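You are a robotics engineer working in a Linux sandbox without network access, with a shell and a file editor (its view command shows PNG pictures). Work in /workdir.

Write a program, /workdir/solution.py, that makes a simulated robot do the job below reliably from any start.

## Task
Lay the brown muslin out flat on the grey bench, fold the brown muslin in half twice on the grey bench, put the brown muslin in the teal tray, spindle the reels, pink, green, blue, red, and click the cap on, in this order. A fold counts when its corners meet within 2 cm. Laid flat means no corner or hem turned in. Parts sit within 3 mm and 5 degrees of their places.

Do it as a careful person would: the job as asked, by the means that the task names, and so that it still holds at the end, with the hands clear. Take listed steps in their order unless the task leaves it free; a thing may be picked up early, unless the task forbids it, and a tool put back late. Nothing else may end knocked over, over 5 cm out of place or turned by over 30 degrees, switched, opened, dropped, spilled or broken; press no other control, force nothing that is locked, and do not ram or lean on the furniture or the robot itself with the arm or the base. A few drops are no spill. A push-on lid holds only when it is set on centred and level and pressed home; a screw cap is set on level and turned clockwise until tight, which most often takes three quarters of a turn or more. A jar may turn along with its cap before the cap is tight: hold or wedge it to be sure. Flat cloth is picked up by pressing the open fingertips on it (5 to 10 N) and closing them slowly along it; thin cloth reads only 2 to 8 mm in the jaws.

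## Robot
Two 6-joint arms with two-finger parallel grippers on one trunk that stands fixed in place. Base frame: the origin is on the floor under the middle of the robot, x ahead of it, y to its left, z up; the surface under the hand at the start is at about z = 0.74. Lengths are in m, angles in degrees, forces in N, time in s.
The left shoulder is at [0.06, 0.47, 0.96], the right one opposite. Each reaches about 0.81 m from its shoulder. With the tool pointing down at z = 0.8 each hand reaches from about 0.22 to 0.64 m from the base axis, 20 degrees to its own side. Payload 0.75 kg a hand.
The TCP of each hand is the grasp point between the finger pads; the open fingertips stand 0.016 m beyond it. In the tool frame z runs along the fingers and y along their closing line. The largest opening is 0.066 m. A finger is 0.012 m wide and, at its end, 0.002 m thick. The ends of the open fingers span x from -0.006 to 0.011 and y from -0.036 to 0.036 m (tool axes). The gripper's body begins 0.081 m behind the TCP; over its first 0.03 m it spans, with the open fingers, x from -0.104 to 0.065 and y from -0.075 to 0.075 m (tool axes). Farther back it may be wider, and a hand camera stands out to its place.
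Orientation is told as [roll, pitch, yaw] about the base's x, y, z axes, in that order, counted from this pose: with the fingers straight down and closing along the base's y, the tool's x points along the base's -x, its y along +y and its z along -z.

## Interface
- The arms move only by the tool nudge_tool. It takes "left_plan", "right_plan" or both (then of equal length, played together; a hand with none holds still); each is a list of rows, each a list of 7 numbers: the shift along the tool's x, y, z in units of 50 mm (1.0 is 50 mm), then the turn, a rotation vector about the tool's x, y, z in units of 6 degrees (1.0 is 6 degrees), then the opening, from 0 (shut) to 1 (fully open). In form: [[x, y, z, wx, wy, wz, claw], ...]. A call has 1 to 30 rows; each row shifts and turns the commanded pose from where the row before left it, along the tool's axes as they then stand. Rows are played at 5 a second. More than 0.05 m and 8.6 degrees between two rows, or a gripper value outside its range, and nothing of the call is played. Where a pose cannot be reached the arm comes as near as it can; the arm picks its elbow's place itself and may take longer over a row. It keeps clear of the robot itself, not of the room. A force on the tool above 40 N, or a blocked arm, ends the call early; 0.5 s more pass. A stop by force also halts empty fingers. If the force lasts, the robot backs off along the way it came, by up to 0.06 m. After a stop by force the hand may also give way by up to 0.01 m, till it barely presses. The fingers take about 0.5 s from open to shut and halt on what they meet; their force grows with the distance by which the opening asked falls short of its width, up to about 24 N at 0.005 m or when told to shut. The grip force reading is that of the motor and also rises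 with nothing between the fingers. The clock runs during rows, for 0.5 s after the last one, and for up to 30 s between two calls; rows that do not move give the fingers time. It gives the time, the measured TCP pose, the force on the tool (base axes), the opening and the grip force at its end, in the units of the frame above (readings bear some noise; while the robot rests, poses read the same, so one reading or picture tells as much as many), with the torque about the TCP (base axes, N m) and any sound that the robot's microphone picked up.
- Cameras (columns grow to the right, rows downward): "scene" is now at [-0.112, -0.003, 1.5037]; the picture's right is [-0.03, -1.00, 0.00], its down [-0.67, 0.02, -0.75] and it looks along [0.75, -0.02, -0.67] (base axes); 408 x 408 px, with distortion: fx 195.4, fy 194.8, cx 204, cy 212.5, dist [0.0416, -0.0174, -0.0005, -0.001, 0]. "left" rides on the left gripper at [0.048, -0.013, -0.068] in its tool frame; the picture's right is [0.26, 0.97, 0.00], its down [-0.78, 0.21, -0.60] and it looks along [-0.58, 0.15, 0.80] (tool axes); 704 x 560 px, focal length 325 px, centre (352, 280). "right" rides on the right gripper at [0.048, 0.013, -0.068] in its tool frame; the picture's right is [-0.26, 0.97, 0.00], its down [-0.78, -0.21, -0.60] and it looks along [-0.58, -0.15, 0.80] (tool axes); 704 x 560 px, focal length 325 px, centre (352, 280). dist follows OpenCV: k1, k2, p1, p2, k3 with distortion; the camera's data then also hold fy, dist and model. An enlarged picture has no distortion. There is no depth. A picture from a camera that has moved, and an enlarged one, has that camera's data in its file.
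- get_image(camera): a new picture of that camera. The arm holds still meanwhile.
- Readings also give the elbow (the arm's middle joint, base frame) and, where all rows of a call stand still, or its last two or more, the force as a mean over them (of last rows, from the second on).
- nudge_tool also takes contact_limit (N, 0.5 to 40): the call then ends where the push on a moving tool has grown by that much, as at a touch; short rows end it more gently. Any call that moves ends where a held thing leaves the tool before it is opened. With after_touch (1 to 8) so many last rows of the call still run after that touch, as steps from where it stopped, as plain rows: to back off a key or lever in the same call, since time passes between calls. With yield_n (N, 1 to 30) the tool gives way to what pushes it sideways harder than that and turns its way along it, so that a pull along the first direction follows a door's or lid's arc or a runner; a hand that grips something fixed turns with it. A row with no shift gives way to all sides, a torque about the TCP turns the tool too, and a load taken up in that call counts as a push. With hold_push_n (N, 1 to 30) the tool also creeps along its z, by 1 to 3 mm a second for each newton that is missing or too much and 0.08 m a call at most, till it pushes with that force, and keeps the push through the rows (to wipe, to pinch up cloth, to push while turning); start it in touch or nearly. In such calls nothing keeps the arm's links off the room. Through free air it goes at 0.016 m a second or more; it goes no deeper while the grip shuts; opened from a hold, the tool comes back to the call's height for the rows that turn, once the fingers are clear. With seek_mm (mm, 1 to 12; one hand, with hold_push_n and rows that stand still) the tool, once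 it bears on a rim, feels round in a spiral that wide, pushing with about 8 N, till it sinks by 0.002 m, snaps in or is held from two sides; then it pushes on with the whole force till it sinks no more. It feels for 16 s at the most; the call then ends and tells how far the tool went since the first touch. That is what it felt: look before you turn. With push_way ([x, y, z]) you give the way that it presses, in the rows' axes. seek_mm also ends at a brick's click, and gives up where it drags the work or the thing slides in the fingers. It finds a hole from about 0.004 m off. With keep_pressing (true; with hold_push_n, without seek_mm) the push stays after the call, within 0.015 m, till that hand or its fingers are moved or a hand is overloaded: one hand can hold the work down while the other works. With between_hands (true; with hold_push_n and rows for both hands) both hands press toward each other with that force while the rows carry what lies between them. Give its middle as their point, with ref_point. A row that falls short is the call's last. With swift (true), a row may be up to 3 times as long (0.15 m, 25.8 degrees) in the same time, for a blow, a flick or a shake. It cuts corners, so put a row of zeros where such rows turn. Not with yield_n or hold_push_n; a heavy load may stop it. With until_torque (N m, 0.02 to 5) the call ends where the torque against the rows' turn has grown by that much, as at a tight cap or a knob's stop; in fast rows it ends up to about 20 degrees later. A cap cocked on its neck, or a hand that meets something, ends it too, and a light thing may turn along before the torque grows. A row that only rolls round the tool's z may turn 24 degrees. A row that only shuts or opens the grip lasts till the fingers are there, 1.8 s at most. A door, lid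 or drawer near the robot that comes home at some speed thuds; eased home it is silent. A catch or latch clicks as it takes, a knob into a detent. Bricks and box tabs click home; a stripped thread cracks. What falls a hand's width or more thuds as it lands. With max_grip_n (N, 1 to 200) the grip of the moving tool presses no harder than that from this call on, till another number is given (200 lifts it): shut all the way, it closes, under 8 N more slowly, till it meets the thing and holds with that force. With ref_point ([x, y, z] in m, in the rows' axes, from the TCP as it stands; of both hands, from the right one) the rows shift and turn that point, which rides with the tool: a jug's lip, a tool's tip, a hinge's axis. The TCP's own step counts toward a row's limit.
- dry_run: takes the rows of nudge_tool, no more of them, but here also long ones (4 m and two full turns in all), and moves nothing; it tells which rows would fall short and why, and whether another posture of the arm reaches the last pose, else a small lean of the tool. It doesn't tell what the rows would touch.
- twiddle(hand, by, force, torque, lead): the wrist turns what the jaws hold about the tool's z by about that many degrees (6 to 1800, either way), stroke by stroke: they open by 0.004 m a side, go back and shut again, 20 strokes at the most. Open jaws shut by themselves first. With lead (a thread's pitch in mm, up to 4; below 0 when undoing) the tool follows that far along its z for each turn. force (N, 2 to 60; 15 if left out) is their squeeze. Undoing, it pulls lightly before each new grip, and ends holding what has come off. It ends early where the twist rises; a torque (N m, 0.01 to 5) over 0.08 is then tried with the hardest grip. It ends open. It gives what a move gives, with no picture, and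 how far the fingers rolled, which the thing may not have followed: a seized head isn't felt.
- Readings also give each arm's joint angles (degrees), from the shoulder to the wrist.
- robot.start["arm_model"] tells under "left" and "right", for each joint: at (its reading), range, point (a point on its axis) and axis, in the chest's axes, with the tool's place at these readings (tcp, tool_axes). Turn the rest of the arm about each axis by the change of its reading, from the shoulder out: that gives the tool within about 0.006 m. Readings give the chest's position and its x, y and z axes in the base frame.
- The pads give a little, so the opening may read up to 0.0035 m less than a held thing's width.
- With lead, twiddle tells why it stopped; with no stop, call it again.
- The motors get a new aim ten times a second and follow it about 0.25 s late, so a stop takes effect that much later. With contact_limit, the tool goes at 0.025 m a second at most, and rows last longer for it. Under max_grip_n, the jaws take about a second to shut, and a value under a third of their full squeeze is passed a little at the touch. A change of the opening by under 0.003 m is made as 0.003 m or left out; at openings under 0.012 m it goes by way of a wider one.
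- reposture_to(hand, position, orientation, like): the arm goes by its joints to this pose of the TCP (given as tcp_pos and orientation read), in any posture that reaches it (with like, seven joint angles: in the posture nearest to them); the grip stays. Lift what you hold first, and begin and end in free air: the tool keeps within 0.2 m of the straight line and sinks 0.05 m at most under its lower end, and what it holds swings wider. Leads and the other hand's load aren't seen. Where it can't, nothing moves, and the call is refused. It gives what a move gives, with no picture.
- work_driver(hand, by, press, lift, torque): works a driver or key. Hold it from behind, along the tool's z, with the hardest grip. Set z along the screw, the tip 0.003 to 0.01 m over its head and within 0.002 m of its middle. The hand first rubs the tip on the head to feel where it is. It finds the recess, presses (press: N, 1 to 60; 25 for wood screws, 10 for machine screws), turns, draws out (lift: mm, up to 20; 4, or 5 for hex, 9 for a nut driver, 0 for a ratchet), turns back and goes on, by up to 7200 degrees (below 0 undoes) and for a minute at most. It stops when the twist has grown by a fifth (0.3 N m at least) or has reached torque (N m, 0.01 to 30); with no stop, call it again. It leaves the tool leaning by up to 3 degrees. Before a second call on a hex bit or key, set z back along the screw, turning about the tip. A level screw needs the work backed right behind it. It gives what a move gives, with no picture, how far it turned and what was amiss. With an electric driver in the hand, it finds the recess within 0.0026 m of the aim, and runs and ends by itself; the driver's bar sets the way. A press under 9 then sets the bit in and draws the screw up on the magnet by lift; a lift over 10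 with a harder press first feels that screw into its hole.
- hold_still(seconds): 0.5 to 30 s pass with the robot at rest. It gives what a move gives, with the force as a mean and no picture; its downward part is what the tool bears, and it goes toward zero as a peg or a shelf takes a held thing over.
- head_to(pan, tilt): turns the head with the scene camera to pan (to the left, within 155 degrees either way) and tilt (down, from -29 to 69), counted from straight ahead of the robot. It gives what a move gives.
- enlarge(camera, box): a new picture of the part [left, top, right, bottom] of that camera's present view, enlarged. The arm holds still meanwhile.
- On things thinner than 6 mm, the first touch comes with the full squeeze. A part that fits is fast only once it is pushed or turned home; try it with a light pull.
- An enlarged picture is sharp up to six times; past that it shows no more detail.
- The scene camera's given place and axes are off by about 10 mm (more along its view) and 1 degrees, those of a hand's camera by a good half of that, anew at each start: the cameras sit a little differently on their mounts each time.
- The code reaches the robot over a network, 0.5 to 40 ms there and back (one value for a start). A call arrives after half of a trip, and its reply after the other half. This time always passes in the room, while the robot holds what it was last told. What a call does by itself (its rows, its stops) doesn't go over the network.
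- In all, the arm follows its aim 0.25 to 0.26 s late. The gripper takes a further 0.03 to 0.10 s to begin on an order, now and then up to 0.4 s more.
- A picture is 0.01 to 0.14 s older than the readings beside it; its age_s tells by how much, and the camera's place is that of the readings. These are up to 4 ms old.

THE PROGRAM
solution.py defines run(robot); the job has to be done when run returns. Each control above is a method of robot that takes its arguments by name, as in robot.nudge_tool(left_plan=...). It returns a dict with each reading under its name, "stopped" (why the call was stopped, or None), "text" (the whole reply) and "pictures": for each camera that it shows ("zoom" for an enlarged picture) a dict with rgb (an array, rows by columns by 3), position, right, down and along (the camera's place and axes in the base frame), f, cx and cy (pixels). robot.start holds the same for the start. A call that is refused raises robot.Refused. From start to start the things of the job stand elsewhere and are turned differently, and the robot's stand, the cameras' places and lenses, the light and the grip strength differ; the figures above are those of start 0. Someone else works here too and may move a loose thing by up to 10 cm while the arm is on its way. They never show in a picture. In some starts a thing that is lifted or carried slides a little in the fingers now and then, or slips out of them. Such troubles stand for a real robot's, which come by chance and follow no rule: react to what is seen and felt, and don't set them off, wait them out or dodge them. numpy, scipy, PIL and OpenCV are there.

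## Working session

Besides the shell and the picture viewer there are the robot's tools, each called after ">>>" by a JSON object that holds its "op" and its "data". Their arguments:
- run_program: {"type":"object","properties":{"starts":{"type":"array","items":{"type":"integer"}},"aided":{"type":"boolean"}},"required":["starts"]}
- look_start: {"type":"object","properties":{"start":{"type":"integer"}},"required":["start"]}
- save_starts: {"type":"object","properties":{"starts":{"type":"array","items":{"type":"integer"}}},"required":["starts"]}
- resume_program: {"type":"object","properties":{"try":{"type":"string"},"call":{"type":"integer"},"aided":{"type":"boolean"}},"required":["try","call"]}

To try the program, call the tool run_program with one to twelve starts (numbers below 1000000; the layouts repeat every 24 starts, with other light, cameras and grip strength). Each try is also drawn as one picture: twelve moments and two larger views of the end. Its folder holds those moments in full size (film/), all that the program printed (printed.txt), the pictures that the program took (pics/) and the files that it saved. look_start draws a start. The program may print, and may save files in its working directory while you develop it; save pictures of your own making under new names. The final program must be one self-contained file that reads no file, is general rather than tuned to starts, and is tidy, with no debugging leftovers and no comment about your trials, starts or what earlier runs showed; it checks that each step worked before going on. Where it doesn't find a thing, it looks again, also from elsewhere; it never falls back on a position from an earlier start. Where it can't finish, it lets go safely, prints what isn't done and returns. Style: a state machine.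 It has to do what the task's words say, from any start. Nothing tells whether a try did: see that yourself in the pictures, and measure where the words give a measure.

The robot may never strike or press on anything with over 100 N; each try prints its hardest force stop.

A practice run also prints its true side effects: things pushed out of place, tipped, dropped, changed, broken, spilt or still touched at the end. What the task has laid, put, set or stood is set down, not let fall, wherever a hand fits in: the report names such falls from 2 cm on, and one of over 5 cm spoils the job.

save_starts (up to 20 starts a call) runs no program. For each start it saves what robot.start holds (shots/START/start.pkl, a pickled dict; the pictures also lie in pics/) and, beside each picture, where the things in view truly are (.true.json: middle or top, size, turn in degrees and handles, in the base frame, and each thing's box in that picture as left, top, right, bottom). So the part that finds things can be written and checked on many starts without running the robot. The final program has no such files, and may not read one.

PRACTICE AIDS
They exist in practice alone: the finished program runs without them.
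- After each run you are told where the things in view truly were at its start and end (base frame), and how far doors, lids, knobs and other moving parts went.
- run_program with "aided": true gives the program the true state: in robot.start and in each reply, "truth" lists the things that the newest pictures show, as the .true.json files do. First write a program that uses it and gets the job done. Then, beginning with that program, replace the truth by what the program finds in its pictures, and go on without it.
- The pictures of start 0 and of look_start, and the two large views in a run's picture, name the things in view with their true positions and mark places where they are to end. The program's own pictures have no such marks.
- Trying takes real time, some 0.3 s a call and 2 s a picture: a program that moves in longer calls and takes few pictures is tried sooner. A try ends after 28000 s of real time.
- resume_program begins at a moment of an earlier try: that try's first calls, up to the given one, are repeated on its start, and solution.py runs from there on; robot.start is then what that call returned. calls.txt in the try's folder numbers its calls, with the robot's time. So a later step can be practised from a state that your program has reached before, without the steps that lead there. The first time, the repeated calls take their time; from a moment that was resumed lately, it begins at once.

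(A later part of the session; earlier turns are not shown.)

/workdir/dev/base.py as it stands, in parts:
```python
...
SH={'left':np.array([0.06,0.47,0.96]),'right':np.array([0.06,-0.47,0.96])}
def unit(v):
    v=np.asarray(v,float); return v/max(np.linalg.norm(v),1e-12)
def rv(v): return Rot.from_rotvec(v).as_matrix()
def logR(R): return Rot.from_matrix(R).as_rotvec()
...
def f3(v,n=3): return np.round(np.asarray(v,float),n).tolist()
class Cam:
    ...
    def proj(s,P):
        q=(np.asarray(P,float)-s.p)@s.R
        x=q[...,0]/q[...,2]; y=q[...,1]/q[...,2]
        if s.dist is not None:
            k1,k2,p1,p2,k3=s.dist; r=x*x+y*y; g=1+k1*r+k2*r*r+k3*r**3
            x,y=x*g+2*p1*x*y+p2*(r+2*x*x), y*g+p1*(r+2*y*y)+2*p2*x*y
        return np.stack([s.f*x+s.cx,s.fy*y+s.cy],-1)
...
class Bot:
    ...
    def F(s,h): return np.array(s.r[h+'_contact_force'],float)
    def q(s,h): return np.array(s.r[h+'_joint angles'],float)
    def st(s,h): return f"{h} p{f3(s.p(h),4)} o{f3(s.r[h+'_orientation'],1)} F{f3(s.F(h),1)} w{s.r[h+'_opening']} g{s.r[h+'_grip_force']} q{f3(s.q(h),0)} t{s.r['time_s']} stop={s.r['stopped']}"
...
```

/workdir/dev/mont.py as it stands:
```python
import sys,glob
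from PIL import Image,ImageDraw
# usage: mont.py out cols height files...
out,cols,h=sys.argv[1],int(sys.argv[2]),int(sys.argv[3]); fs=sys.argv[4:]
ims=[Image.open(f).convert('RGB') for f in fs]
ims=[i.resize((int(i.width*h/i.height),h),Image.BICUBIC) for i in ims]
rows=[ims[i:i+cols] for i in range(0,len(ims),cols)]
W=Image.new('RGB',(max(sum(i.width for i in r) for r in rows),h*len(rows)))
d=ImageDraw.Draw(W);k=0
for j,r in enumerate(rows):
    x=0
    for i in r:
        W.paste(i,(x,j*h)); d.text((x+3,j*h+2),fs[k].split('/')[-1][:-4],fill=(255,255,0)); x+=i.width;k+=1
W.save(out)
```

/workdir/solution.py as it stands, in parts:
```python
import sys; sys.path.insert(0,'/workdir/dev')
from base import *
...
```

>>> {"op": "run_program", "data": {"starts": [0,2,3,4], "aided": true}}

```text
start 0: the program ran to its end; ended at 93 s after 87 calls; force stops 0; side effects: none; picture: runs/006_start0/film.png
truly, at the start (base frame, m): brown muslin middle [0.532, -0.039, 0.761], its own corners [[0.489, -0.046, 0.741], [0.537, -0.135, 0.744], [0.537, 0.036, 0.764], [0.536, 0.086, 0.741]], 18% lying open; grey bench top [0.68, 0.035, 0.74], turned -90.0 degrees; tray top [0.504, 0.28, 0.745], turned -84.0 degrees; pink lace reel middle [0.429, -0.33, 0.76], turned 25.0 degrees; green lace reel middle [0.359, -0.155, 0.756], turned -7.0 degrees; blue lace reel middle [0.46, -0.222, 0.76], turned -90.0 degrees; red lace reel middle [0.305, -0.319, 0.756], turned -143.0 degrees; wooden end cap middle [0.639, -0.286, 0.748], turned 97.0 degrees; small project board middle [0.47, -0.27, 0.744], turned -90.0 degrees; teal tray middle [0.504, 0.28, 0.755], turned -84.0 degrees; reel spindle middle [0.56, -0.245, 0.805], turned -90.0 degrees
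truly, at the end (base frame, m): brown muslin middle [0.532, -0.039, 0.761], its own corners [[0.489, -0.046, 0.741], [0.537, -0.135, 0.744], [0.537, 0.036, 0.764], [0.536, 0.086, 0.741]], 18% lying open; grey bench top [0.68, 0.035, 0.74], turned -90.0 degrees; tray top [0.504, 0.28, 0.745], turned -84.0 degrees; pink lace reel middle [0.429, -0.33, 0.76], turned 25.0 degrees; green lace reel middle [0.359, -0.155, 0.756], turned -7.0 degrees; blue lace reel middle [0.46, -0.222, 0.76], turned -90.0 degrees; red lace reel middle [0.305, -0.319, 0.756], turned -143.0 degrees; wooden end cap middle [0.639, -0.286, 0.748], turned 97.0 degrees; teal tray middle [0.504, 0.28, 0.755], turned -84.0 degrees; reel spindle middle [0.56, -0.245, 0.805], turned -90.0 degrees; small project board middle [0.47, -0.27, 0.744], turned -90.0 degrees
, 0.0, 69.0, 6.0, 69.0, 22.0] t56.1 stop=None
right p[0.4379, -0.2259, 0.91] o[5.1, -3.8, -34.3] F[4.0, 3.0, -0.3] w0.0659 g0.0 q[34.0, 19.0, 0.0, 94.0, -2.0, 61.0, 68.0] t58.2 stop=None
right p[0.4017, -0.1423, 0.9434] o[4.8, -10.6, 2.1] F[-0.7, -0.4, -1.6] w0.0659 g0.0 q[45.0, 18.0, 0.0, 89.0, -4.0, 62.0, 44.0] t60.4 stop=None
right p[0.492, -0.2584, 0.9529] o[13.3, -1.8, -44.5] F[-3.9, -1.4, -1.4] w0.0659 g0.0 q[25.0, 18.0, 0.0, 88.0, 4.0, 61.0, 68.0] t62.6 stop=None
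left p[0.3126, 0.0145, 0.9334] o[5.1, -16.5, -57.1] F[-0.6, 3.9, -0.4] w0.0659 g0.0 q[64.0, 24.0, 0.0, 82.0, -8.0, 58.0, 11.0] t69.1 stop=None
left p[0.3869, 0.0778, 0.9748] o[2.9, -6.0, -56.7] F[-3.0, 4.6, -1.3] w0.0659 g0.1 q[51.0, 27.0, 0.0, 68.0, -2.0, 79.0, -5.0] t70.7 stop=None
left p[0.3178, 0.1434, 1.012] o[-1.5, -4.9, -41.6] F[3.6, -3.6, 0.2] w0.0659 g0.1 q[51.0, 8.0, 0.0, 89.0, 1.0, 78.0, 10.0] t72.2 stop=None
left p[0.3425, 0.0416, 0.9077] o[-7.7, -8.0, -21.6] F[-2.6, 4.0, -0.4] w0.0659 g0.0 q[56.0, 27.0, 0.0, 81.0, 2.0, 61.0, 33.0] t74.0 stop=None
left p[0.4049, 0.0185, 0.9303] o[9.6, -25.7, -80.9] F[-3.3, 3.3, 0.3] w0.0659 g0.0 q[51.0, 28.0, 0.0, 80.0, 5.0, 46.0, -30.0] t76.7 stop=None
left p[0.4514, -0.017, 1.0278] o[-9.8, -32.7, -28.5] F[-3.7, 5.9, -2.3] w0.0659 g0.1 q[52.0, 33.0, 0.0, 54.0, -4.0, 59.0, 22.0] t78.8 stop=None
left p[0.3467, 0.0897, 0.8956] o[0.3, -6.5, -57.4] F[3.5, -4.1, -1.3] w0.0659 g0.0 q[53.0, 24.0, 0.0, 89.0, 0.0, 61.0, -5.0] t80.8 stop=None
left p[0.2959, -0.0216, 0.9922] o[-7.6, -15.2, -32.3] F[-2.6, 5.1, -1.4] w0.0659 g0.1 q[65.0, 27.0, 0.0, 67.0, -2.0, 70.0, 32.0] t82.6 stop=None
left p[0.426, 0.0857, 0.9907] o[-4.4, -9.5, -31.9] F[-3.9, 4.2, -1.0] w0.0659 g0.0 q[46.0, 28.0, 0.0, 63.0, 2.0, 78.0, 13.0] t84.3 stop=None
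left p[0.2943, 0.1406, 0.9756] o[-0.5, -11.0, -48.4] F[2.8, -4.4, 0.4] w0.0659 g0.0 q[55.0, 4.0, 0.0, 103.0, -1.0, 63.0, 7.0] t86.1 stop=None
left p[0.2843, -0.0334, 1.0058] o[8.0, -18.4, -71.7] F[-1.3, 4.2, -1.8] w0.0659 g0.0 q[68.0, 26.0, 0.0, 65.0, -7.0, 70.0, -0.0] t88.1 stop=None
left p[0.3067, 0.0344, 0.9164] o[-1.8, -10.0, -63.6] F[2.3, -3.4, 0.8] w0.0659 g0.1 q[60.0, 25.0, 0.0, 83.0, 3.0, 62.0, -6.0] t89.7 stop=None
left p[0.288, -0.0359, 0.9354] o[1.4, -19.6, -53.2] F[-1.8, 4.9, -0.7] w0.0659 g0.1 q[68.0, 29.0, 0.0, 74.0, -7.0, 58.0, 18.0] t91.0 stop=None
left p[0.4405, 0.1025, 0.987] o[-11.6, -13.3, -22.0] F[-0.4, -1.0, -1.4] w0.0659 g0.1 q[42.0, 24.0, 0.0, 73.0, 7.0, 67.0, 16.0] t93.2 stop=None
end 08:13:34 85.95270252227783

start 2: the program ran to its end; ended at 92 s after 87 calls; force stops 0; side effects: none; picture: runs/006_start2/film.png
truly, at the start (base frame, m): brown muslin middle [0.5, 0.065, 0.762], its own corners [[0.459, 0.047, 0.741], [0.488, -0.045, 0.751], [0.482, 0.107, 0.779], [0.511, 0.212, 0.774]], 21% lying open; grey bench top [0.63, 0.085, 0.74], turned -90.0 degrees; tray top [0.396, 0.291, 0.745], turned -95.0 degrees; pink lace reel middle [0.44, -0.332, 0.757], turned -127.0 degrees; green lace reel middle [0.287, -0.113, 0.757], turned -53.0 degrees; blue lace reel middle [0.394, -0.2, 0.76], turned -176.0 degrees; red lace reel middle [0.303, -0.245, 0.76], turned 113.0 degrees; wooden end cap middle [0.625, -0.27, 0.751], turned -59.0 degrees; small project board middle [0.42, -0.22, 0.744], turned -90.0 degrees; reel spindle middle [0.51, -0.195, 0.805], turned -90.0 degrees; teal tray middle [0.396, 0.291, 0.755], turned -95.0 degrees
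truly, at the end (base frame, m): brown muslin middle [0.5, 0.065, 0.762], its own corners [[0.459, 0.047, 0.741], [0.488, -0.045, 0.751], [0.482, 0.107, 0.779], [0.511, 0.212, 0.774]], 21% lying open; grey bench top [0.63, 0.085, 0.74], turned -90.0 degrees; tray top [0.396, 0.291, 0.745], turned -95.0 degrees; pink lace reel middle [0.44, -0.332, 0.757], turned -127.0 degrees; green lace reel middle [0.287, -0.113, 0.757], turned -53.0 degrees; blue lace reel middle [0.394, -0.2, 0.76], turned -176.0 degrees; red lace reel middle [0.303, -0.245, 0.76], turned 113.0 degrees; wooden end cap middle [0.625, -0.27, 0.751], turned -59.0 degrees; teal tray middle [0.396, 0.291, 0.755], turned -95.0 degrees; reel spindle middle [0.51, -0.195, 0.805], turned -90.0 degrees; small project board middle [0.42, -0.22, 0.744], turned -90.0 degrees
3.0, 0.0, 68.0, 7.0, 71.0, 30.0] t55.5 stop=None
right p[0.3901, -0.1778, 0.9093] o[6.2, -3.3, -34.1] F[3.0, 3.1, -0.8] w0.0659 g0.0 q[42.0, 17.0, 0.0, 97.0, -2.0, 59.0, 77.0] t57.6 stop=None
right p[0.3513, -0.0927, 0.9503] o[7.0, -9.9, 1.8] F[-0.8, -2.7, -0.5] w0.0659 g0.1 q[54.0, 18.0, 0.0, 88.0, -4.0, 63.0, 53.0] t59.5 stop=None
right p[0.4444, -0.2071, 0.9398] o[11.9, -0.2, -44.3] F[2.1, 1.8, -0.2] w0.0659 g0.1 q[33.0, 16.0, 0.0, 92.0, 3.0, 60.0, 76.0] t61.7 stop=None
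left p[0.3118, 0.0137, 0.9341] o[5.3, -16.2, -57.3] F[-1.3, 2.5, 0.0] w0.0659 g0.1 q[64.0, 25.0, 0.0, 81.0, -8.0, 59.0, 10.0] t68.2 stop=None
left p[0.3871, 0.0765, 0.9784] o[2.4, -6.4, -56.6] F[-2.2, 3.4, -0.1] w0.0659 g0.0 q[51.0, 27.0, 0.0, 68.0, -2.0, 79.0, -5.0] t69.7 stop=None
left p[0.3175, 0.1472, 1.0075] o[-1.4, -4.5, -41.5] F[2.3, -3.3, 0.2] w0.0659 g0.0 q[51.0, 8.0, 0.0, 90.0, 1.0, 77.0, 9.0] t71.3 stop=None
left p[0.3421, 0.0386, 0.9098] o[-7.9, -8.4, -21.1] F[-2.4, 3.3, 1.5] w0.0659 g0.1 q[56.0, 27.0, 0.0, 81.0, 2.0, 60.0, 34.0] t73.0 stop=None
left p[0.4058, 0.0205, 0.9305] o[9.4, -25.4, -81.1] F[-1.7, 2.5, 0.5] w0.0659 g0.1 q[51.0, 28.0, 0.0, 80.0, 6.0, 46.0, -31.0] t75.6 stop=None
left p[0.453, -0.0186, 1.0279] o[-9.7, -33.0, -28.8] F[-4.4, 4.4, -0.8] w0.0659 g0.0 q[52.0, 34.0, 0.0, 53.0, -4.0, 59.0, 22.0] t77.9 stop=None
left p[0.3424, 0.0909, 0.8948] o[0.2, -6.2, -57.3] F[2.1, -3.3, -1.3] w0.0659 g0.1 q[53.0, 24.0, 0.0, 89.0, 0.0, 61.0, -4.0] t79.9 stop=None
left p[0.2983, -0.0247, 0.9931] o[-7.9, -15.3, -32.0] F[-2.6, 4.6, -1.5] w0.0659 g0.1 q[65.0, 27.0, 0.0, 66.0, -2.0, 70.0, 32.0] t81.6 stop=None
left p[0.4265, 0.0877, 0.9907] o[-4.2, -9.5, -32.2] F[-3.9, 3.7, -2.0] w0.0659 g0.0 q[46.0, 28.0, 0.0, 64.0, 2.0, 78.0, 13.0] t83.3 stop=None
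left p[0.2934, 0.1407, 0.9753] o[-0.2, -10.9, -48.5] F[2.6, -3.8, 0.2] w0.0659 g0.1 q[55.0, 4.0, 0.0, 103.0, -1.0, 63.0, 7.0] t85.1 stop=None
left p[0.2854, -0.0334, 1.0082] o[8.1, -18.5, -71.7] F[-0.7, 3.3, -1.0] w0.0659 g0.1 q[68.0, 26.0, 0.0, 65.0, -8.0, 70.0, -1.0] t87.0 stop=None
left p[0.3062, 0.0344, 0.9131] o[-2.3, -9.7, -63.4] F[2.1, -4.1, 0.3] w0.0659 g0.0 q[59.0, 26.0, 0.0, 83.0, 3.0, 62.0, -6.0] t88.6 stop=None
left p[0.2879, -0.0369, 0.938] o[1.7, -20.4, -53.3] F[-2.3, 4.0, 0.7] w0.0659 g0.1 q[68.0, 29.0, 0.0, 74.0, -8.0, 58.0, 18.0] t90.0 stop=None
left p[0.4408, 0.1023, 0.9914] o[-11.8, -13.5, -22.1] F[-0.3, 0.3, -0.8] w0.0659 g0.0 q[42.0, 23.0, 0.0, 72.0, 7.0, 68.0, 16.0] t92.2 stop=None
end 08:13:39 92.77836346626282

start 3: the program ran to its end; ended at 94 s after 87 calls; force stops 0; side effects: none; picture: runs/006_start3/film.png
truly, at the start (base frame, m): brown muslin middle [0.53, 0.102, 0.764], its own corners [[0.491, 0.093, 0.741], [0.502, 0.006, 0.745], [0.496, 0.15, 0.789], [0.52, 0.244, 0.746]], 19% lying open; tray top [0.429, 0.311, 0.745], turned -101.0 degrees; pink lace reel middle [0.403, -0.218, 0.76], turned -4.0 degrees; green lace reel middle [0.301, -0.189, 0.76], turned -166.0 degrees; blue lace reel middle [0.389, -0.111, 0.757], turned -77.0 degrees; red lace reel middle [0.415, -0.324, 0.757], turned 7.0 degrees; wooden end cap middle [0.52, -0.285, 0.757], turned -90.0 degrees; small project board middle [0.42, -0.22, 0.744], turned -90.0 degrees; reel spindle middle [0.51, -0.195, 0.805], turned -90.0 degrees; teal tray middle [0.429, 0.311, 0.755], turned -101.0 degrees
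truly, at the end (base frame, m): brown muslin middle [0.53, 0.102, 0.764], its own corners [[0.491, 0.093, 0.741], [0.502, 0.006, 0.745], [0.496, 0.15, 0.789], [0.52, 0.244, 0.746]], 19% lying open; grey bench top [0.63, 0.085, 0.74], turned -90.0 degrees; tray top [0.429, 0.311, 0.745], turned -101.0 degrees; pink lace reel middle [0.403, -0.218, 0.76], turned -4.0 degrees; green lace reel middle [0.301, -0.189, 0.76], turned -166.0 degrees; blue lace reel middle [0.389, -0.111, 0.757], turned -77.0 degrees; red lace reel middle [0.415, -0.324, 0.757], turned 7.0 degrees; wooden end cap middle [0.52, -0.285, 0.757], turned -90.0 degrees; teal tray middle [0.429, 0.311, 0.755], turned -101.0 degrees; reel spindle middle [0.51, -0.195, 0.805], turned -90.0 degrees; small project board middle [0.42, -0.22, 0.744], turned -90.0 degrees
 g0.1 q[42.0, 23.0, 0.0, 69.0, 7.0, 70.0, 29.0] t56.6 stop=None
right p[0.3905, -0.1777, 0.9086] o[5.8, -3.3, -34.1] F[3.5, 3.2, -0.9] w0.066 g0.0 q[42.0, 17.0, 0.0, 97.0, -2.0, 60.0, 77.0] t58.8 stop=None
right p[0.3519, -0.0926, 0.952] o[7.1, -10.2, 1.9] F[-1.6, -3.5, -1.1] w0.066 g0.0 q[54.0, 18.0, 0.0, 88.0, -4.0, 62.0, 53.0] t60.8 stop=None
right p[0.4427, -0.2075, 0.9405] o[12.0, -0.1, -44.6] F[1.7, 1.9, -0.3] w0.066 g0.0 q[33.0, 16.0, 0.0, 93.0, 3.0, 60.0, 77.0] t63.0 stop=None
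left p[0.3109, 0.0152, 0.9323] o[5.2, -15.9, -57.4] F[-1.6, 3.5, 0.1] w0.066 g0.1 q[64.0, 25.0, 0.0, 82.0, -8.0, 59.0, 10.0] t69.5 stop=None
left p[0.3866, 0.077, 0.9786] o[2.4, -6.3, -56.5] F[-2.6, 2.9, -1.3] w0.066 g0.1 q[51.0, 27.0, 0.0, 68.0, -2.0, 79.0, -5.0] t71.0 stop=None
left p[0.3175, 0.1456, 1.0072] o[-1.1, -4.8, -41.8] F[2.8, -3.0, 0.0] w0.066 g0.1 q[51.0, 8.0, 0.0, 90.0, 0.0, 77.0, 10.0] t72.6 stop=None
left p[0.3413, 0.0412, 0.9083] o[-7.8, -8.1, -21.2] F[-2.5, 3.1, 0.4] w0.066 g0.0 q[56.0, 27.0, 0.0, 81.0, 2.0, 60.0, 33.0] t74.4 stop=None
left p[0.4069, 0.0211, 0.9311] o[9.3, -25.3, -80.6] F[-2.2, 3.1, 0.5] w0.066 g0.1 q[51.0, 28.0, 0.0, 80.0, 6.0, 46.0, -30.0] t77.0 stop=None
left p[0.4506, -0.0199, 1.0286] o[-10.3, -33.2, -28.8] F[-4.2, 5.8, -1.4] w0.066 g0.2 q[52.0, 33.0, 0.0, 54.0, -3.0, 58.0, 21.0] t79.2 stop=None
left p[0.3451, 0.0934, 0.8969] o[0.4, -6.4, -57.3] F[2.5, -2.8, -1.4] w0.066 g0.2 q[53.0, 23.0, 0.0, 90.0, 0.0, 61.0, -4.0] t81.2 stop=None
left p[0.2967, -0.0273, 0.9933] o[-7.6, -15.1, -32.2] F[-1.9, 4.1, -1.2] w0.066 g0.1 q[65.0, 28.0, 0.0, 64.0, -2.0, 71.0, 32.0] t83.0 stop=None
left p[0.4278, 0.0894, 0.9831] o[-4.2, -9.0, -32.0] F[-2.9, 2.2, -1.9] w0.066 g0.1 q[45.0, 29.0, 0.0, 64.0, 2.0, 78.0, 13.0] t84.8 stop=None
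left p[0.2941, 0.1403, 0.9804] o[-0.4, -11.3, -48.2] F[1.6, -2.9, 1.2] w0.066 g0.0 q[55.0, 3.0, 0.0, 102.0, -1.0, 63.0, 7.0] t86.5 stop=None
left p[0.2846, -0.0315, 1.0069] o[8.1, -18.5, -72.0] F[-1.0, 5.4, -1.7] w0.066 g0.1 q[68.0, 26.0, 0.0, 66.0, -7.0, 70.0, -1.0] t88.5 stop=None
left p[0.306, 0.033, 0.9166] o[-1.9, -9.9, -63.5] F[2.1, -3.9, 0.1] w0.066 g0.0 q[60.0, 25.0, 0.0, 83.0, 3.0, 62.0, -5.0] t90.1 stop=None
left p[0.2857, -0.0371, 0.9329] o[1.9, -19.8, -53.5] F[-1.6, 4.1, -0.5] w0.066 g0.1 q[68.0, 30.0, 0.0, 74.0, -8.0, 58.0, 18.0] t91.5 stop=None
left p[0.4412, 0.1025, 0.9871] o[-12.0, -13.2, -21.7] F[0.6, -0.9, -2.1] w0.066 g0.1 q[41.0, 24.0, 0.0, 73.0, 8.0, 67.0, 16.0] t93.7 stop=None
end 08:13:29 84.50485134124756

start 4: the program ran to its end; ended at 91 s after 87 calls; force stops 0; side effects: none; picture: runs/006_start4/film.png
truly, at the start (base frame, m): brown muslin middle [0.516, -0.039, 0.762], its own corners [[0.48, -0.024, 0.741], [0.483, -0.151, 0.745], [0.507, 0.025, 0.781], [0.584, 0.088, 0.741]], 19% lying open; grey bench top [0.68, 0.035, 0.74], turned -90.0 degrees; tray top [0.472, 0.279, 0.745], turned -68.0 degrees; pink lace reel middle [0.507, -0.347, 0.76], turned 81.0 degrees; green lace reel middle [0.311, -0.229, 0.758], turned -123.0 degrees; blue lace reel middle [0.453, -0.206, 0.76], turned -100.0 degrees; red lace reel middle [0.422, -0.308, 0.76], turned -35.0 degrees; wooden end cap middle [0.588, -0.315, 0.757], turned -99.0 degrees; small project board middle [0.47, -0.27, 0.744], turned -90.0 degrees; reel spindle middle [0.56, -0.245, 0.805], turned -90.0 degrees; teal tray middle [0.472, 0.279, 0.755], turned -68.0 degrees
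truly, at the end (base frame, m): brown muslin middle [0.516, -0.039, 0.762], its own corners [[0.48, -0.024, 0.741], [0.483, -0.151, 0.745], [0.507, 0.025, 0.781], [0.584, 0.088, 0.741]], 19% lying open; grey bench top [0.68, 0.035, 0.74], turned -90.0 degrees; tray top [0.472, 0.279, 0.745], turned -68.0 degrees; pink lace reel middle [0.507, -0.347, 0.76], turned 81.0 degrees; green lace reel middle [0.311, -0.229, 0.758], turned -123.0 degrees; blue lace reel middle [0.453, -0.206, 0.76], turned -100.0 degrees; red lace reel middle [0.422, -0.308, 0.76], turned -35.0 degrees; wooden end cap middle [0.588, -0.315, 0.757], turned -99.0 degrees; teal tray middle [0.472, 0.279, 0.755], turned -68.0 degrees; reel spindle middle [0.56, -0.245, 0.805], turned -90.0 degrees; small project board middle [0.47, -0.27, 0.744], turned -90.0 degrees
.0, 69.0, 7.0, 69.0, 22.0] t55.2 stop=None
right p[0.4424, -0.2236, 0.9083] o[5.4, -4.1, -34.1] F[3.2, 3.4, -0.5] w0.0659 g0.0 q[34.0, 19.0, 0.0, 94.0, -2.0, 61.0, 68.0] t57.3 stop=None
right p[0.3977, -0.1442, 0.9397] o[4.4, -10.2, 2.3] F[0.3, -0.2, -2.5] w0.0659 g0.0 q[46.0, 18.0, 0.0, 90.0, -4.0, 62.0, 44.0] t59.2 stop=None
right p[0.4926, -0.2611, 0.9577] o[13.7, -1.9, -44.7] F[-2.7, -1.8, -0.3] w0.0659 g0.1 q[24.0, 17.0, 0.0, 88.0, 4.0, 62.0, 68.0] t61.4 stop=None
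left p[0.3126, 0.0132, 0.9336] o[5.1, -16.3, -56.8] F[-0.7, 3.0, 0.3] w0.0659 g0.0 q[64.0, 25.0, 0.0, 81.0, -8.0, 59.0, 11.0] t67.6 stop=None
left p[0.3867, 0.0766, 0.9769] o[2.6, -6.2, -57.0] F[-4.0, 3.9, -0.4] w0.0659 g0.1 q[51.0, 27.0, 0.0, 68.0, -2.0, 79.0, -6.0] t69.1 stop=None
left p[0.3192, 0.1447, 1.0083] o[-1.3, -4.7, -41.8] F[3.7, -2.9, 0.1] w0.0659 g0.1 q[51.0, 8.0, 0.0, 90.0, 0.0, 77.0, 9.0] t70.7 stop=None
left p[0.3396, 0.0408, 0.9096] o[-7.7, -7.9, -20.9] F[-2.3, 3.5, -0.1] w0.0659 g0.1 q[56.0, 27.0, 0.0, 81.0, 2.0, 61.0, 34.0] t72.4 stop=None
left p[0.4057, 0.0192, 0.9308] o[9.7, -25.6, -81.4] F[-1.4, 3.1, -0.1] w0.0659 g0.1 q[51.0, 28.0, 0.0, 80.0, 6.0, 46.0, -31.0] t74.9 stop=None
left p[0.4526, -0.0167, 1.027] o[-10.1, -33.2, -28.5] F[-4.4, 4.6, -0.4] w0.0659 g0.2 q[52.0, 33.0, 0.0, 55.0, -4.0, 58.0, 22.0] t77.1 stop=None
left p[0.3437, 0.092, 0.8978] o[0.3, -6.1, -57.3] F[2.7, -3.7, -1.1] w0.0659 g0.0 q[53.0, 24.0, 0.0, 89.0, 0.0, 61.0, -4.0] t79.1 stop=None
left p[0.2968, -0.0245, 0.9905] o[-7.7, -15.5, -31.8] F[-2.6, 4.6, -1.9] w0.0659 g0.1 q[65.0, 27.0, 0.0, 66.0, -2.0, 69.0, 33.0] t80.8 stop=None
left p[0.428, 0.0858, 0.9907] o[-4.5, -9.4, -32.3] F[-3.7, 3.4, -1.5] w0.0659 g0.1 q[45.0, 29.0, 0.0, 62.0, 2.0, 79.0, 12.0] t82.5 stop=None
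left p[0.2972, 0.1396, 0.9781] o[-0.4, -10.5, -47.9] F[2.4, -3.2, 0.6] w0.0659 g0.2 q[55.0, 4.0, 0.0, 101.0, -1.0, 64.0, 7.0] t84.3 stop=None
left p[0.2799, -0.0339, 1.0053] o[8.3, -18.5, -72.2] F[-2.1, 4.7, -0.7] w0.0659 g0.0 q[69.0, 26.0, 0.0, 66.0, -8.0, 69.0, -0.0] t86.2 stop=None
left p[0.3091, 0.0367, 0.9149] o[-1.9, -10.0, -63.4] F[2.8, -3.9, 0.5] w0.0659 g0.0 q[59.0, 25.0, 0.0, 83.0, 3.0, 62.0, -6.0] t87.7 stop=None
left p[0.2874, -0.0369, 0.9362] o[1.7, -19.9, -53.5] F[-2.0, 3.8, -0.4] w0.0659 g0.0 q[68.0, 29.0, 0.0, 74.0, -8.0, 58.0, 18.0] t89.0 stop=None
left p[0.4386, 0.1012, 0.9929] o[-12.0, -13.3, -22.0] F[-0.5, 0.6, -2.0] w0.0659 g0.1 q[42.0, 23.0, 0.0, 72.0, 7.0, 68.0, 16.0] t91.3 stop=None
end 08:13:30 85.01269888877869
```

```bash
cd /workdir; cat > dev/kin.py <<'E'
import numpy as np
from base import *
# ideal arm: joints yaw, shoulder, elbow, forearm roll, wrist pitch, roll
class Arm:
    def __init__(s,m):
        idx=[0,1,3,4,5,6]
        s.q0=np.array(m['at'])[idx]; s.pt=np.array(m['point'])[idx]+[0,0,0.96]
        s.ax=np.array([unit(a) for a in np.array(m['axis'])[idx]]); s.rng=np.array(m['range'])[idx]
        s.tcp=np.array(m['tcp'])+[0,0,0.96]
        u,_,vt=np.linalg.svd(np.array(m['tool_axes']).T); s.Rt=u@vt
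    def chain(s,q):
        R=np.eye(3); t=np.zeros(3); P=[];A=[]
        for k in range(6):
            P.append(R@s.pt[k]+t); A.append(R@s.ax[k])
            Q=rv(s.ax[k]*np.radians(q[k]-s.q0[k])); t=t+R@(s.pt[k]-Q@s.pt[k]); R=R@Q
        return np.array(P),np.array(A),R@s.tcp+t,R@s.Rt
E
cat > /tmp/pose.py <<'E'
import sys; sys.path.insert(0,'/workdir/dev')
from kin import *
from scipy.optimize import least_squares
from scipy.ndimage import map_coordinates, gaussian_filter
import copy
def rect(c,sx,sy,z,yaw=0,inset=0.012,n=14):
    a=np.radians(yaw); u=np.array([np.cos(a),np.sin(a),0]); v=np.array([-u[1],u[0],0]); C=np.array([c[0],c[1],z]); P=[];T=[]
    for d,e,l,m in ((u,v,sx,sy),(-u,v,sx,sy),(v,u,sy,sx),(-v,u,sy,sx)):
        for t in np.linspace(-m/2+inset,m/2-inset,n): P.append(C+d*l/2+e*t); T.append(e)
    return P,T
def model(tr,start):
    B=tr['small project board']['centre']
    P,T=rect(B,0.3,0.19,0.749)
    bench=np.array(B)+[0.21,0.305,0]
    a,b=rect(bench,0.78,1.4,0.74,n=30); P+=a;T+=b
    for k in ['pink','green','blue','red']:
        t=tr[k+' lace reel']
        if t['tilt']==0:
            for an in np.linspace(0,2*np.pi,14,endpoint=False):
                d=np.array([np.cos(an),np.sin(an),0]); P.append(np.array(t['centre'])+[0,0,0.011]+d*t['size'][0]/2); T.append(np.cross(Z,d))
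    return np.array(P),np.array(T)
def moved(c,x):
    d=copy.copy(c); d.p=c.p+x[:3]*0.1; d.R=rv(x[3:6])@c.R; return d
def edges(c):
    im=np.log(c.rgb.astype(float)+12); dark=cv2.dilate((c.rgb.max(2)<55).astype(np.uint8),np.ones((9,9)))>0
    gx=gaussian_filter(im,(1,1,0),order=(0,1,0)); gy=gaussian_filter(im,(1,1,0),order=(1,0,0)); gx[dark]=0;gy[dark]=0
    return gx,gy
def sample(c,E,P,T,S):
    q=(P-c.p)@c.R; u=c.proj(P); t=c.proj(P+T*0.001)-u; t/=np.linalg.norm(t,axis=1,keepdims=True); n=np.c_[-t[:,1],t[:,0]]
    H,W=c.rgb.shape[:2]
    ok=(q[:,2]>0.05)&(u[:,0]>4)&(u[:,0]<W-4)&(u[:,1]>4)&(u[:,1]<H-4)
    s=np.arange(-S,S+.01,0.5); X=u[:,None]+s[None,:,None]*n[:,None]-0.5
    g=0
    for k in range(3):
        a=map_coordinates(E[0][...,k],[X[...,1],X[...,0]],order=1); b=map_coordinates(E[1][...,k],[X[...,1],X[...,0]],order=1)
        g=g+np.maximum(np.abs(a*n[:,:1]+b*n[:,1:])-2*np.abs(a*t[:,:1]+b*t[:,1:]),0)
    return u,n,ok,s,g
def refine(c,E,P,T,Ss,c0):
    for S in Ss:
        u,n,ok,s,g=sample(c,E,P,T,S)
        k=(np.minimum(g,0.15)*np.exp(-(s/S)**2)+g*0.02).argmax(1); gm=g[np.arange(len(k)),k]; ok&=gm>0.03
        tgt=u+n*s[k][:,None]
        def f(x):
            d=moved(c,x); return np.r_[((d.proj(P[ok])-tgt[ok])*n[ok]).sum(1),(d.p-c0.p)*50,logR(d.R@c0.R.T)*5]
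        r=least_squares(f,np.zeros(6),loss='cauchy',f_scale=max(0.5,S/6)); c=moved(c,r.x)
    res=r.fun[:-6]; inl=np.abs(res)<1
    J=r.jac; cov=np.linalg.inv(J.T@J)
    return c,inl.sum(),np.sqrt(np.diag(cov))
if __name__=='__main__':
  for run in sys.argv[1:]:
    out,tr,am=pickle.load(open(run+'/cal.pkl','rb')); P,T=model(tr,0); res=[]; prev={}
    for i,(h,pic,r) in enumerate(out):
        if h not in SH: continue
        c0=Cam(pic); E=edges(c0); best=None
        # start from the truth boxes of the reels
        pts=[(np.array(t['centre']),np.array([t['box'][0]+t['box'][2],t['box'][1]+t['box'][3]])/2) for t in r['truth'] if 'box' in t and ('reel' in t['name'] or 'cap' in t['name']) and 'spindle' not in t['name']]
        inits=[c0]
        if pts:
            A=np.array([p[0] for p in pts]);U=np.array([p[1] for p in pts])
            x=least_squares(lambda x:np.r_[(moved(c0,x).proj(A)-U).ravel(),x[:3]*50,x[3:]*30],np.zeros(6),loss='cauchy',f_scale=2).x; inits.append(moved(c0,x))
        if h in prev: inits.append(moved(c0,prev[h]))
        for ci in inits:
            o=refine(ci,E,P,T,[24,16,10,6,4,2,2],c0)
            if best is None or o[1]>best[1]: best=o
        c,n,sd=best; x=np.r_[(c.p-c0.p)*10,logR(c.R@c0.R.T)]
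        if n>40: prev[h]=x
        res.append((h,r,c0.p,c0.R,c.p,c.R,n,sd))
        if i%6==0:
            im=c.rgb.copy()
            for u in c.proj(P[((P-c.p)@c.R)[:,2]>0.05]): cv2.circle(im,(int(u[0]),int(u[1])),2,(0,255,0),-1)
            cv2.imwrite(f'{run}/fit{i:02d}.png',im[...,::-1])
    pickle.dump((res,am),open(run+'/poses.pkl','wb'))
    for h,r,p0,R0_,p,R,n,sd in res[::3]: print(h[0],n,f3((p-p0)*1000,1),f3(np.degrees(logR(R@R0_.T)),1),f3(sd[:3]*100,1),f3(r[h+'_joint angles'],0))
E
time python3 /tmp/pose.py runs/006_start0 runs/006_start2; python3 dev/mont.py view/a.png 3 400 runs/006_start0/fit*.png
```

```text
r 60 [5.9, -6.7, 1.0] [-1.6, 0.5, -0.9] [0.6, 0.5, 0.7] [49.0, 23.0, 0.0, 86.0, -2.0, 55.0, 72.0]
r 90 [3.0, -9.4, 3.1] [-0.6, 0.8, -0.5] [0.4, 0.7, 0.7] [30.0, -8.0, 0.0, 110.0, 2.0, 74.0, 31.0]
r 86 [4.9, -7.3, 4.2] [-1.2, 0.4, -0.1] [0.3, 0.5, 0.8] [45.0, -1.0, 0.0, 108.0, -0.0, 70.0, 28.0]
r 106 [5.4, -4.2, 4.4] [-0.5, 1.4, -0.2] [0.4, 0.5, 0.8] [22.0, -18.0, 0.0, 117.0, 0.0, 69.0, -24.0]
r 70 [5.8, -4.5, 5.5] [-0.9, 1.2, -0.6] [0.5, 0.6, 0.6] [27.0, 23.0, 0.0, 72.0, 1.0, 85.0, 6.0]
r 73 [0.8, -8.3, 2.1] [-0.6, 0.7, -0.5] [0.4, 0.5, 0.5] [20.0, 10.0, 0.0, 96.0, 0.0, 74.0, 48.0]
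r 60 [1.0, -7.6, 3.7] [-0.6, 0.9, -0.6] [0.4, 0.5, 0.4] [20.0, 24.0, 0.0, 80.0, 0.0, 75.0, 48.0]
r 83 [1.2, -9.4, 2.6] [-0.7, 0.6, -0.3] [0.4, 0.5, 0.5] [29.0, -9.0, 0.0, 123.0, 1.0, 62.0, 52.0]
r 67 [3.9, -6.1, 4.2] [-1.2, 0.5, -0.9] [0.5, 0.7, 0.7] [45.0, 18.0, 0.0, 89.0, -4.0, 62.0, 44.0]
l 75 [7.9, -8.6, -7.4] [-1.0, 0.8, -0.6] [1.2, 1.4, 1.4] [51.0, 27.0, 0.0, 68.0, -2.0, 79.0, -5.0]
l 92 [6.6, -1.4, 1.4] [-0.6, 0.8, -0.7] [2.1, 1.4, 1.2] [51.0, 28.0, 0.0, 80.0, 5.0, 46.0, -30.0]
l 94 [10.6, -7.8, -8.5] [-0.8, 0.7, -0.6] [0.5, 0.9, 1.2] [65.0, 27.0, 0.0, 67.0, -2.0, 70.0, 32.0]
l 99 [15.1, -2.1, 1.2] [-0.1, 1.4, -1.9] [0.9, 0.9, 1.7] [68.0, 26.0, 0.0, 65.0, -7.0, 70.0, -0.0]
l 55 [1.8, 2.3, 3.2] [-1.0, 0.9, -0.2] [2.3, 1.6, 2.3] [42.0, 24.0, 0.0, 73.0, 7.0, 67.0, 16.0]
r 39 [11.9, -9.8, -7.6] [2.1, 0.0, -0.7] [1.6, 0.9, 2.3] [57.0, 23.0, 0.0, 86.0, -2.0, 53.0, 80.0]
r 89 [13.9, -3.5, -11.1] [2.6, -0.5, -0.3] [0.4, 0.6, 0.7] [42.0, -9.0, 0.0, 111.0, 2.0, 75.0, 44.0]
r 88 [15.9, 3.3, -15.7] [2.4, -0.1, -0.9] [0.3, 0.5, 0.7] [56.0, 1.0, 0.0, 107.0, -0.0, 71.0, 39.0]
r 85 [12.9, 14.2, -12.1] [2.4, -0.8, -0.9] [0.6, 0.6, 1.0] [35.0, -23.0, 0.0, 121.0, 0.0, 69.0, -10.0]
r 60 [12.2, -0.5, -7.7] [2.8, -0.2, -0.4] [0.5, 0.4, 0.7] [36.0, 20.0, 0.0, 77.0, 1.0, 83.0, 15.0]
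r 53 [5.6, -13.3, -8.7] [3.0, -1.1, -0.6] [0.5, 0.8, 0.6] [29.0, 5.0, 0.0, 102.0, 0.0, 72.0, 58.0]
r 46 [7.0, -12.7, -7.8] [2.8, -1.1, -0.7] [0.6, 0.7, 0.6] [28.0, 20.0, 0.0, 88.0, 0.0, 73.0, 57.0]
r 70 [13.3, -8.2, -11.3] [2.5, -0.6, -0.7] [0.3, 0.6, 0.6] [43.0, -11.0, 0.0, 125.0, 0.0, 61.0, 66.0]
r 63 [10.8, -4.0, -5.5] [2.6, 0.1, -0.6] [0.4, 0.4, 0.6] [54.0, 18.0, 0.0, 88.0, -4.0, 63.0, 53.0]
l 61 [11.1, -13.7, -8.5] [0.8, 0.1, 1.9] [1.5, 0.9, 1.0] [51.0, 27.0, 0.0, 68.0, -2.0, 79.0, -5.0]
l 83 [10.4, -14.0, -6.0] [0.2, 1.1, 1.1] [1.4, 0.6, 0.7] [51.0, 28.0, 0.0, 80.0, 6.0, 46.0, -31.0]
l 92 [17.8, -11.6, -19.5] [-0.1, -0.1, 2.1] [0.7, 0.6, 0.9] [65.0, 27.0, 0.0, 66.0, -2.0, 70.0, 32.0]
l 95 [16.1, -17.2, -17.5] [-0.3, 0.1, 1.9] [1.1, 0.7, 1.1] [68.0, 26.0, 0.0, 65.0, -8.0, 70.0, -1.0]
l 41 [12.2, -16.8, -21.8] [0.3, -0.0, 1.7] [2.1, 2.1, 1.9] [42.0, 23.0, 0.0, 72.0, 7.0, 68.0, 16.0]
real	0m13.848s
user	0m13.424s
sys	0m0.286s
```

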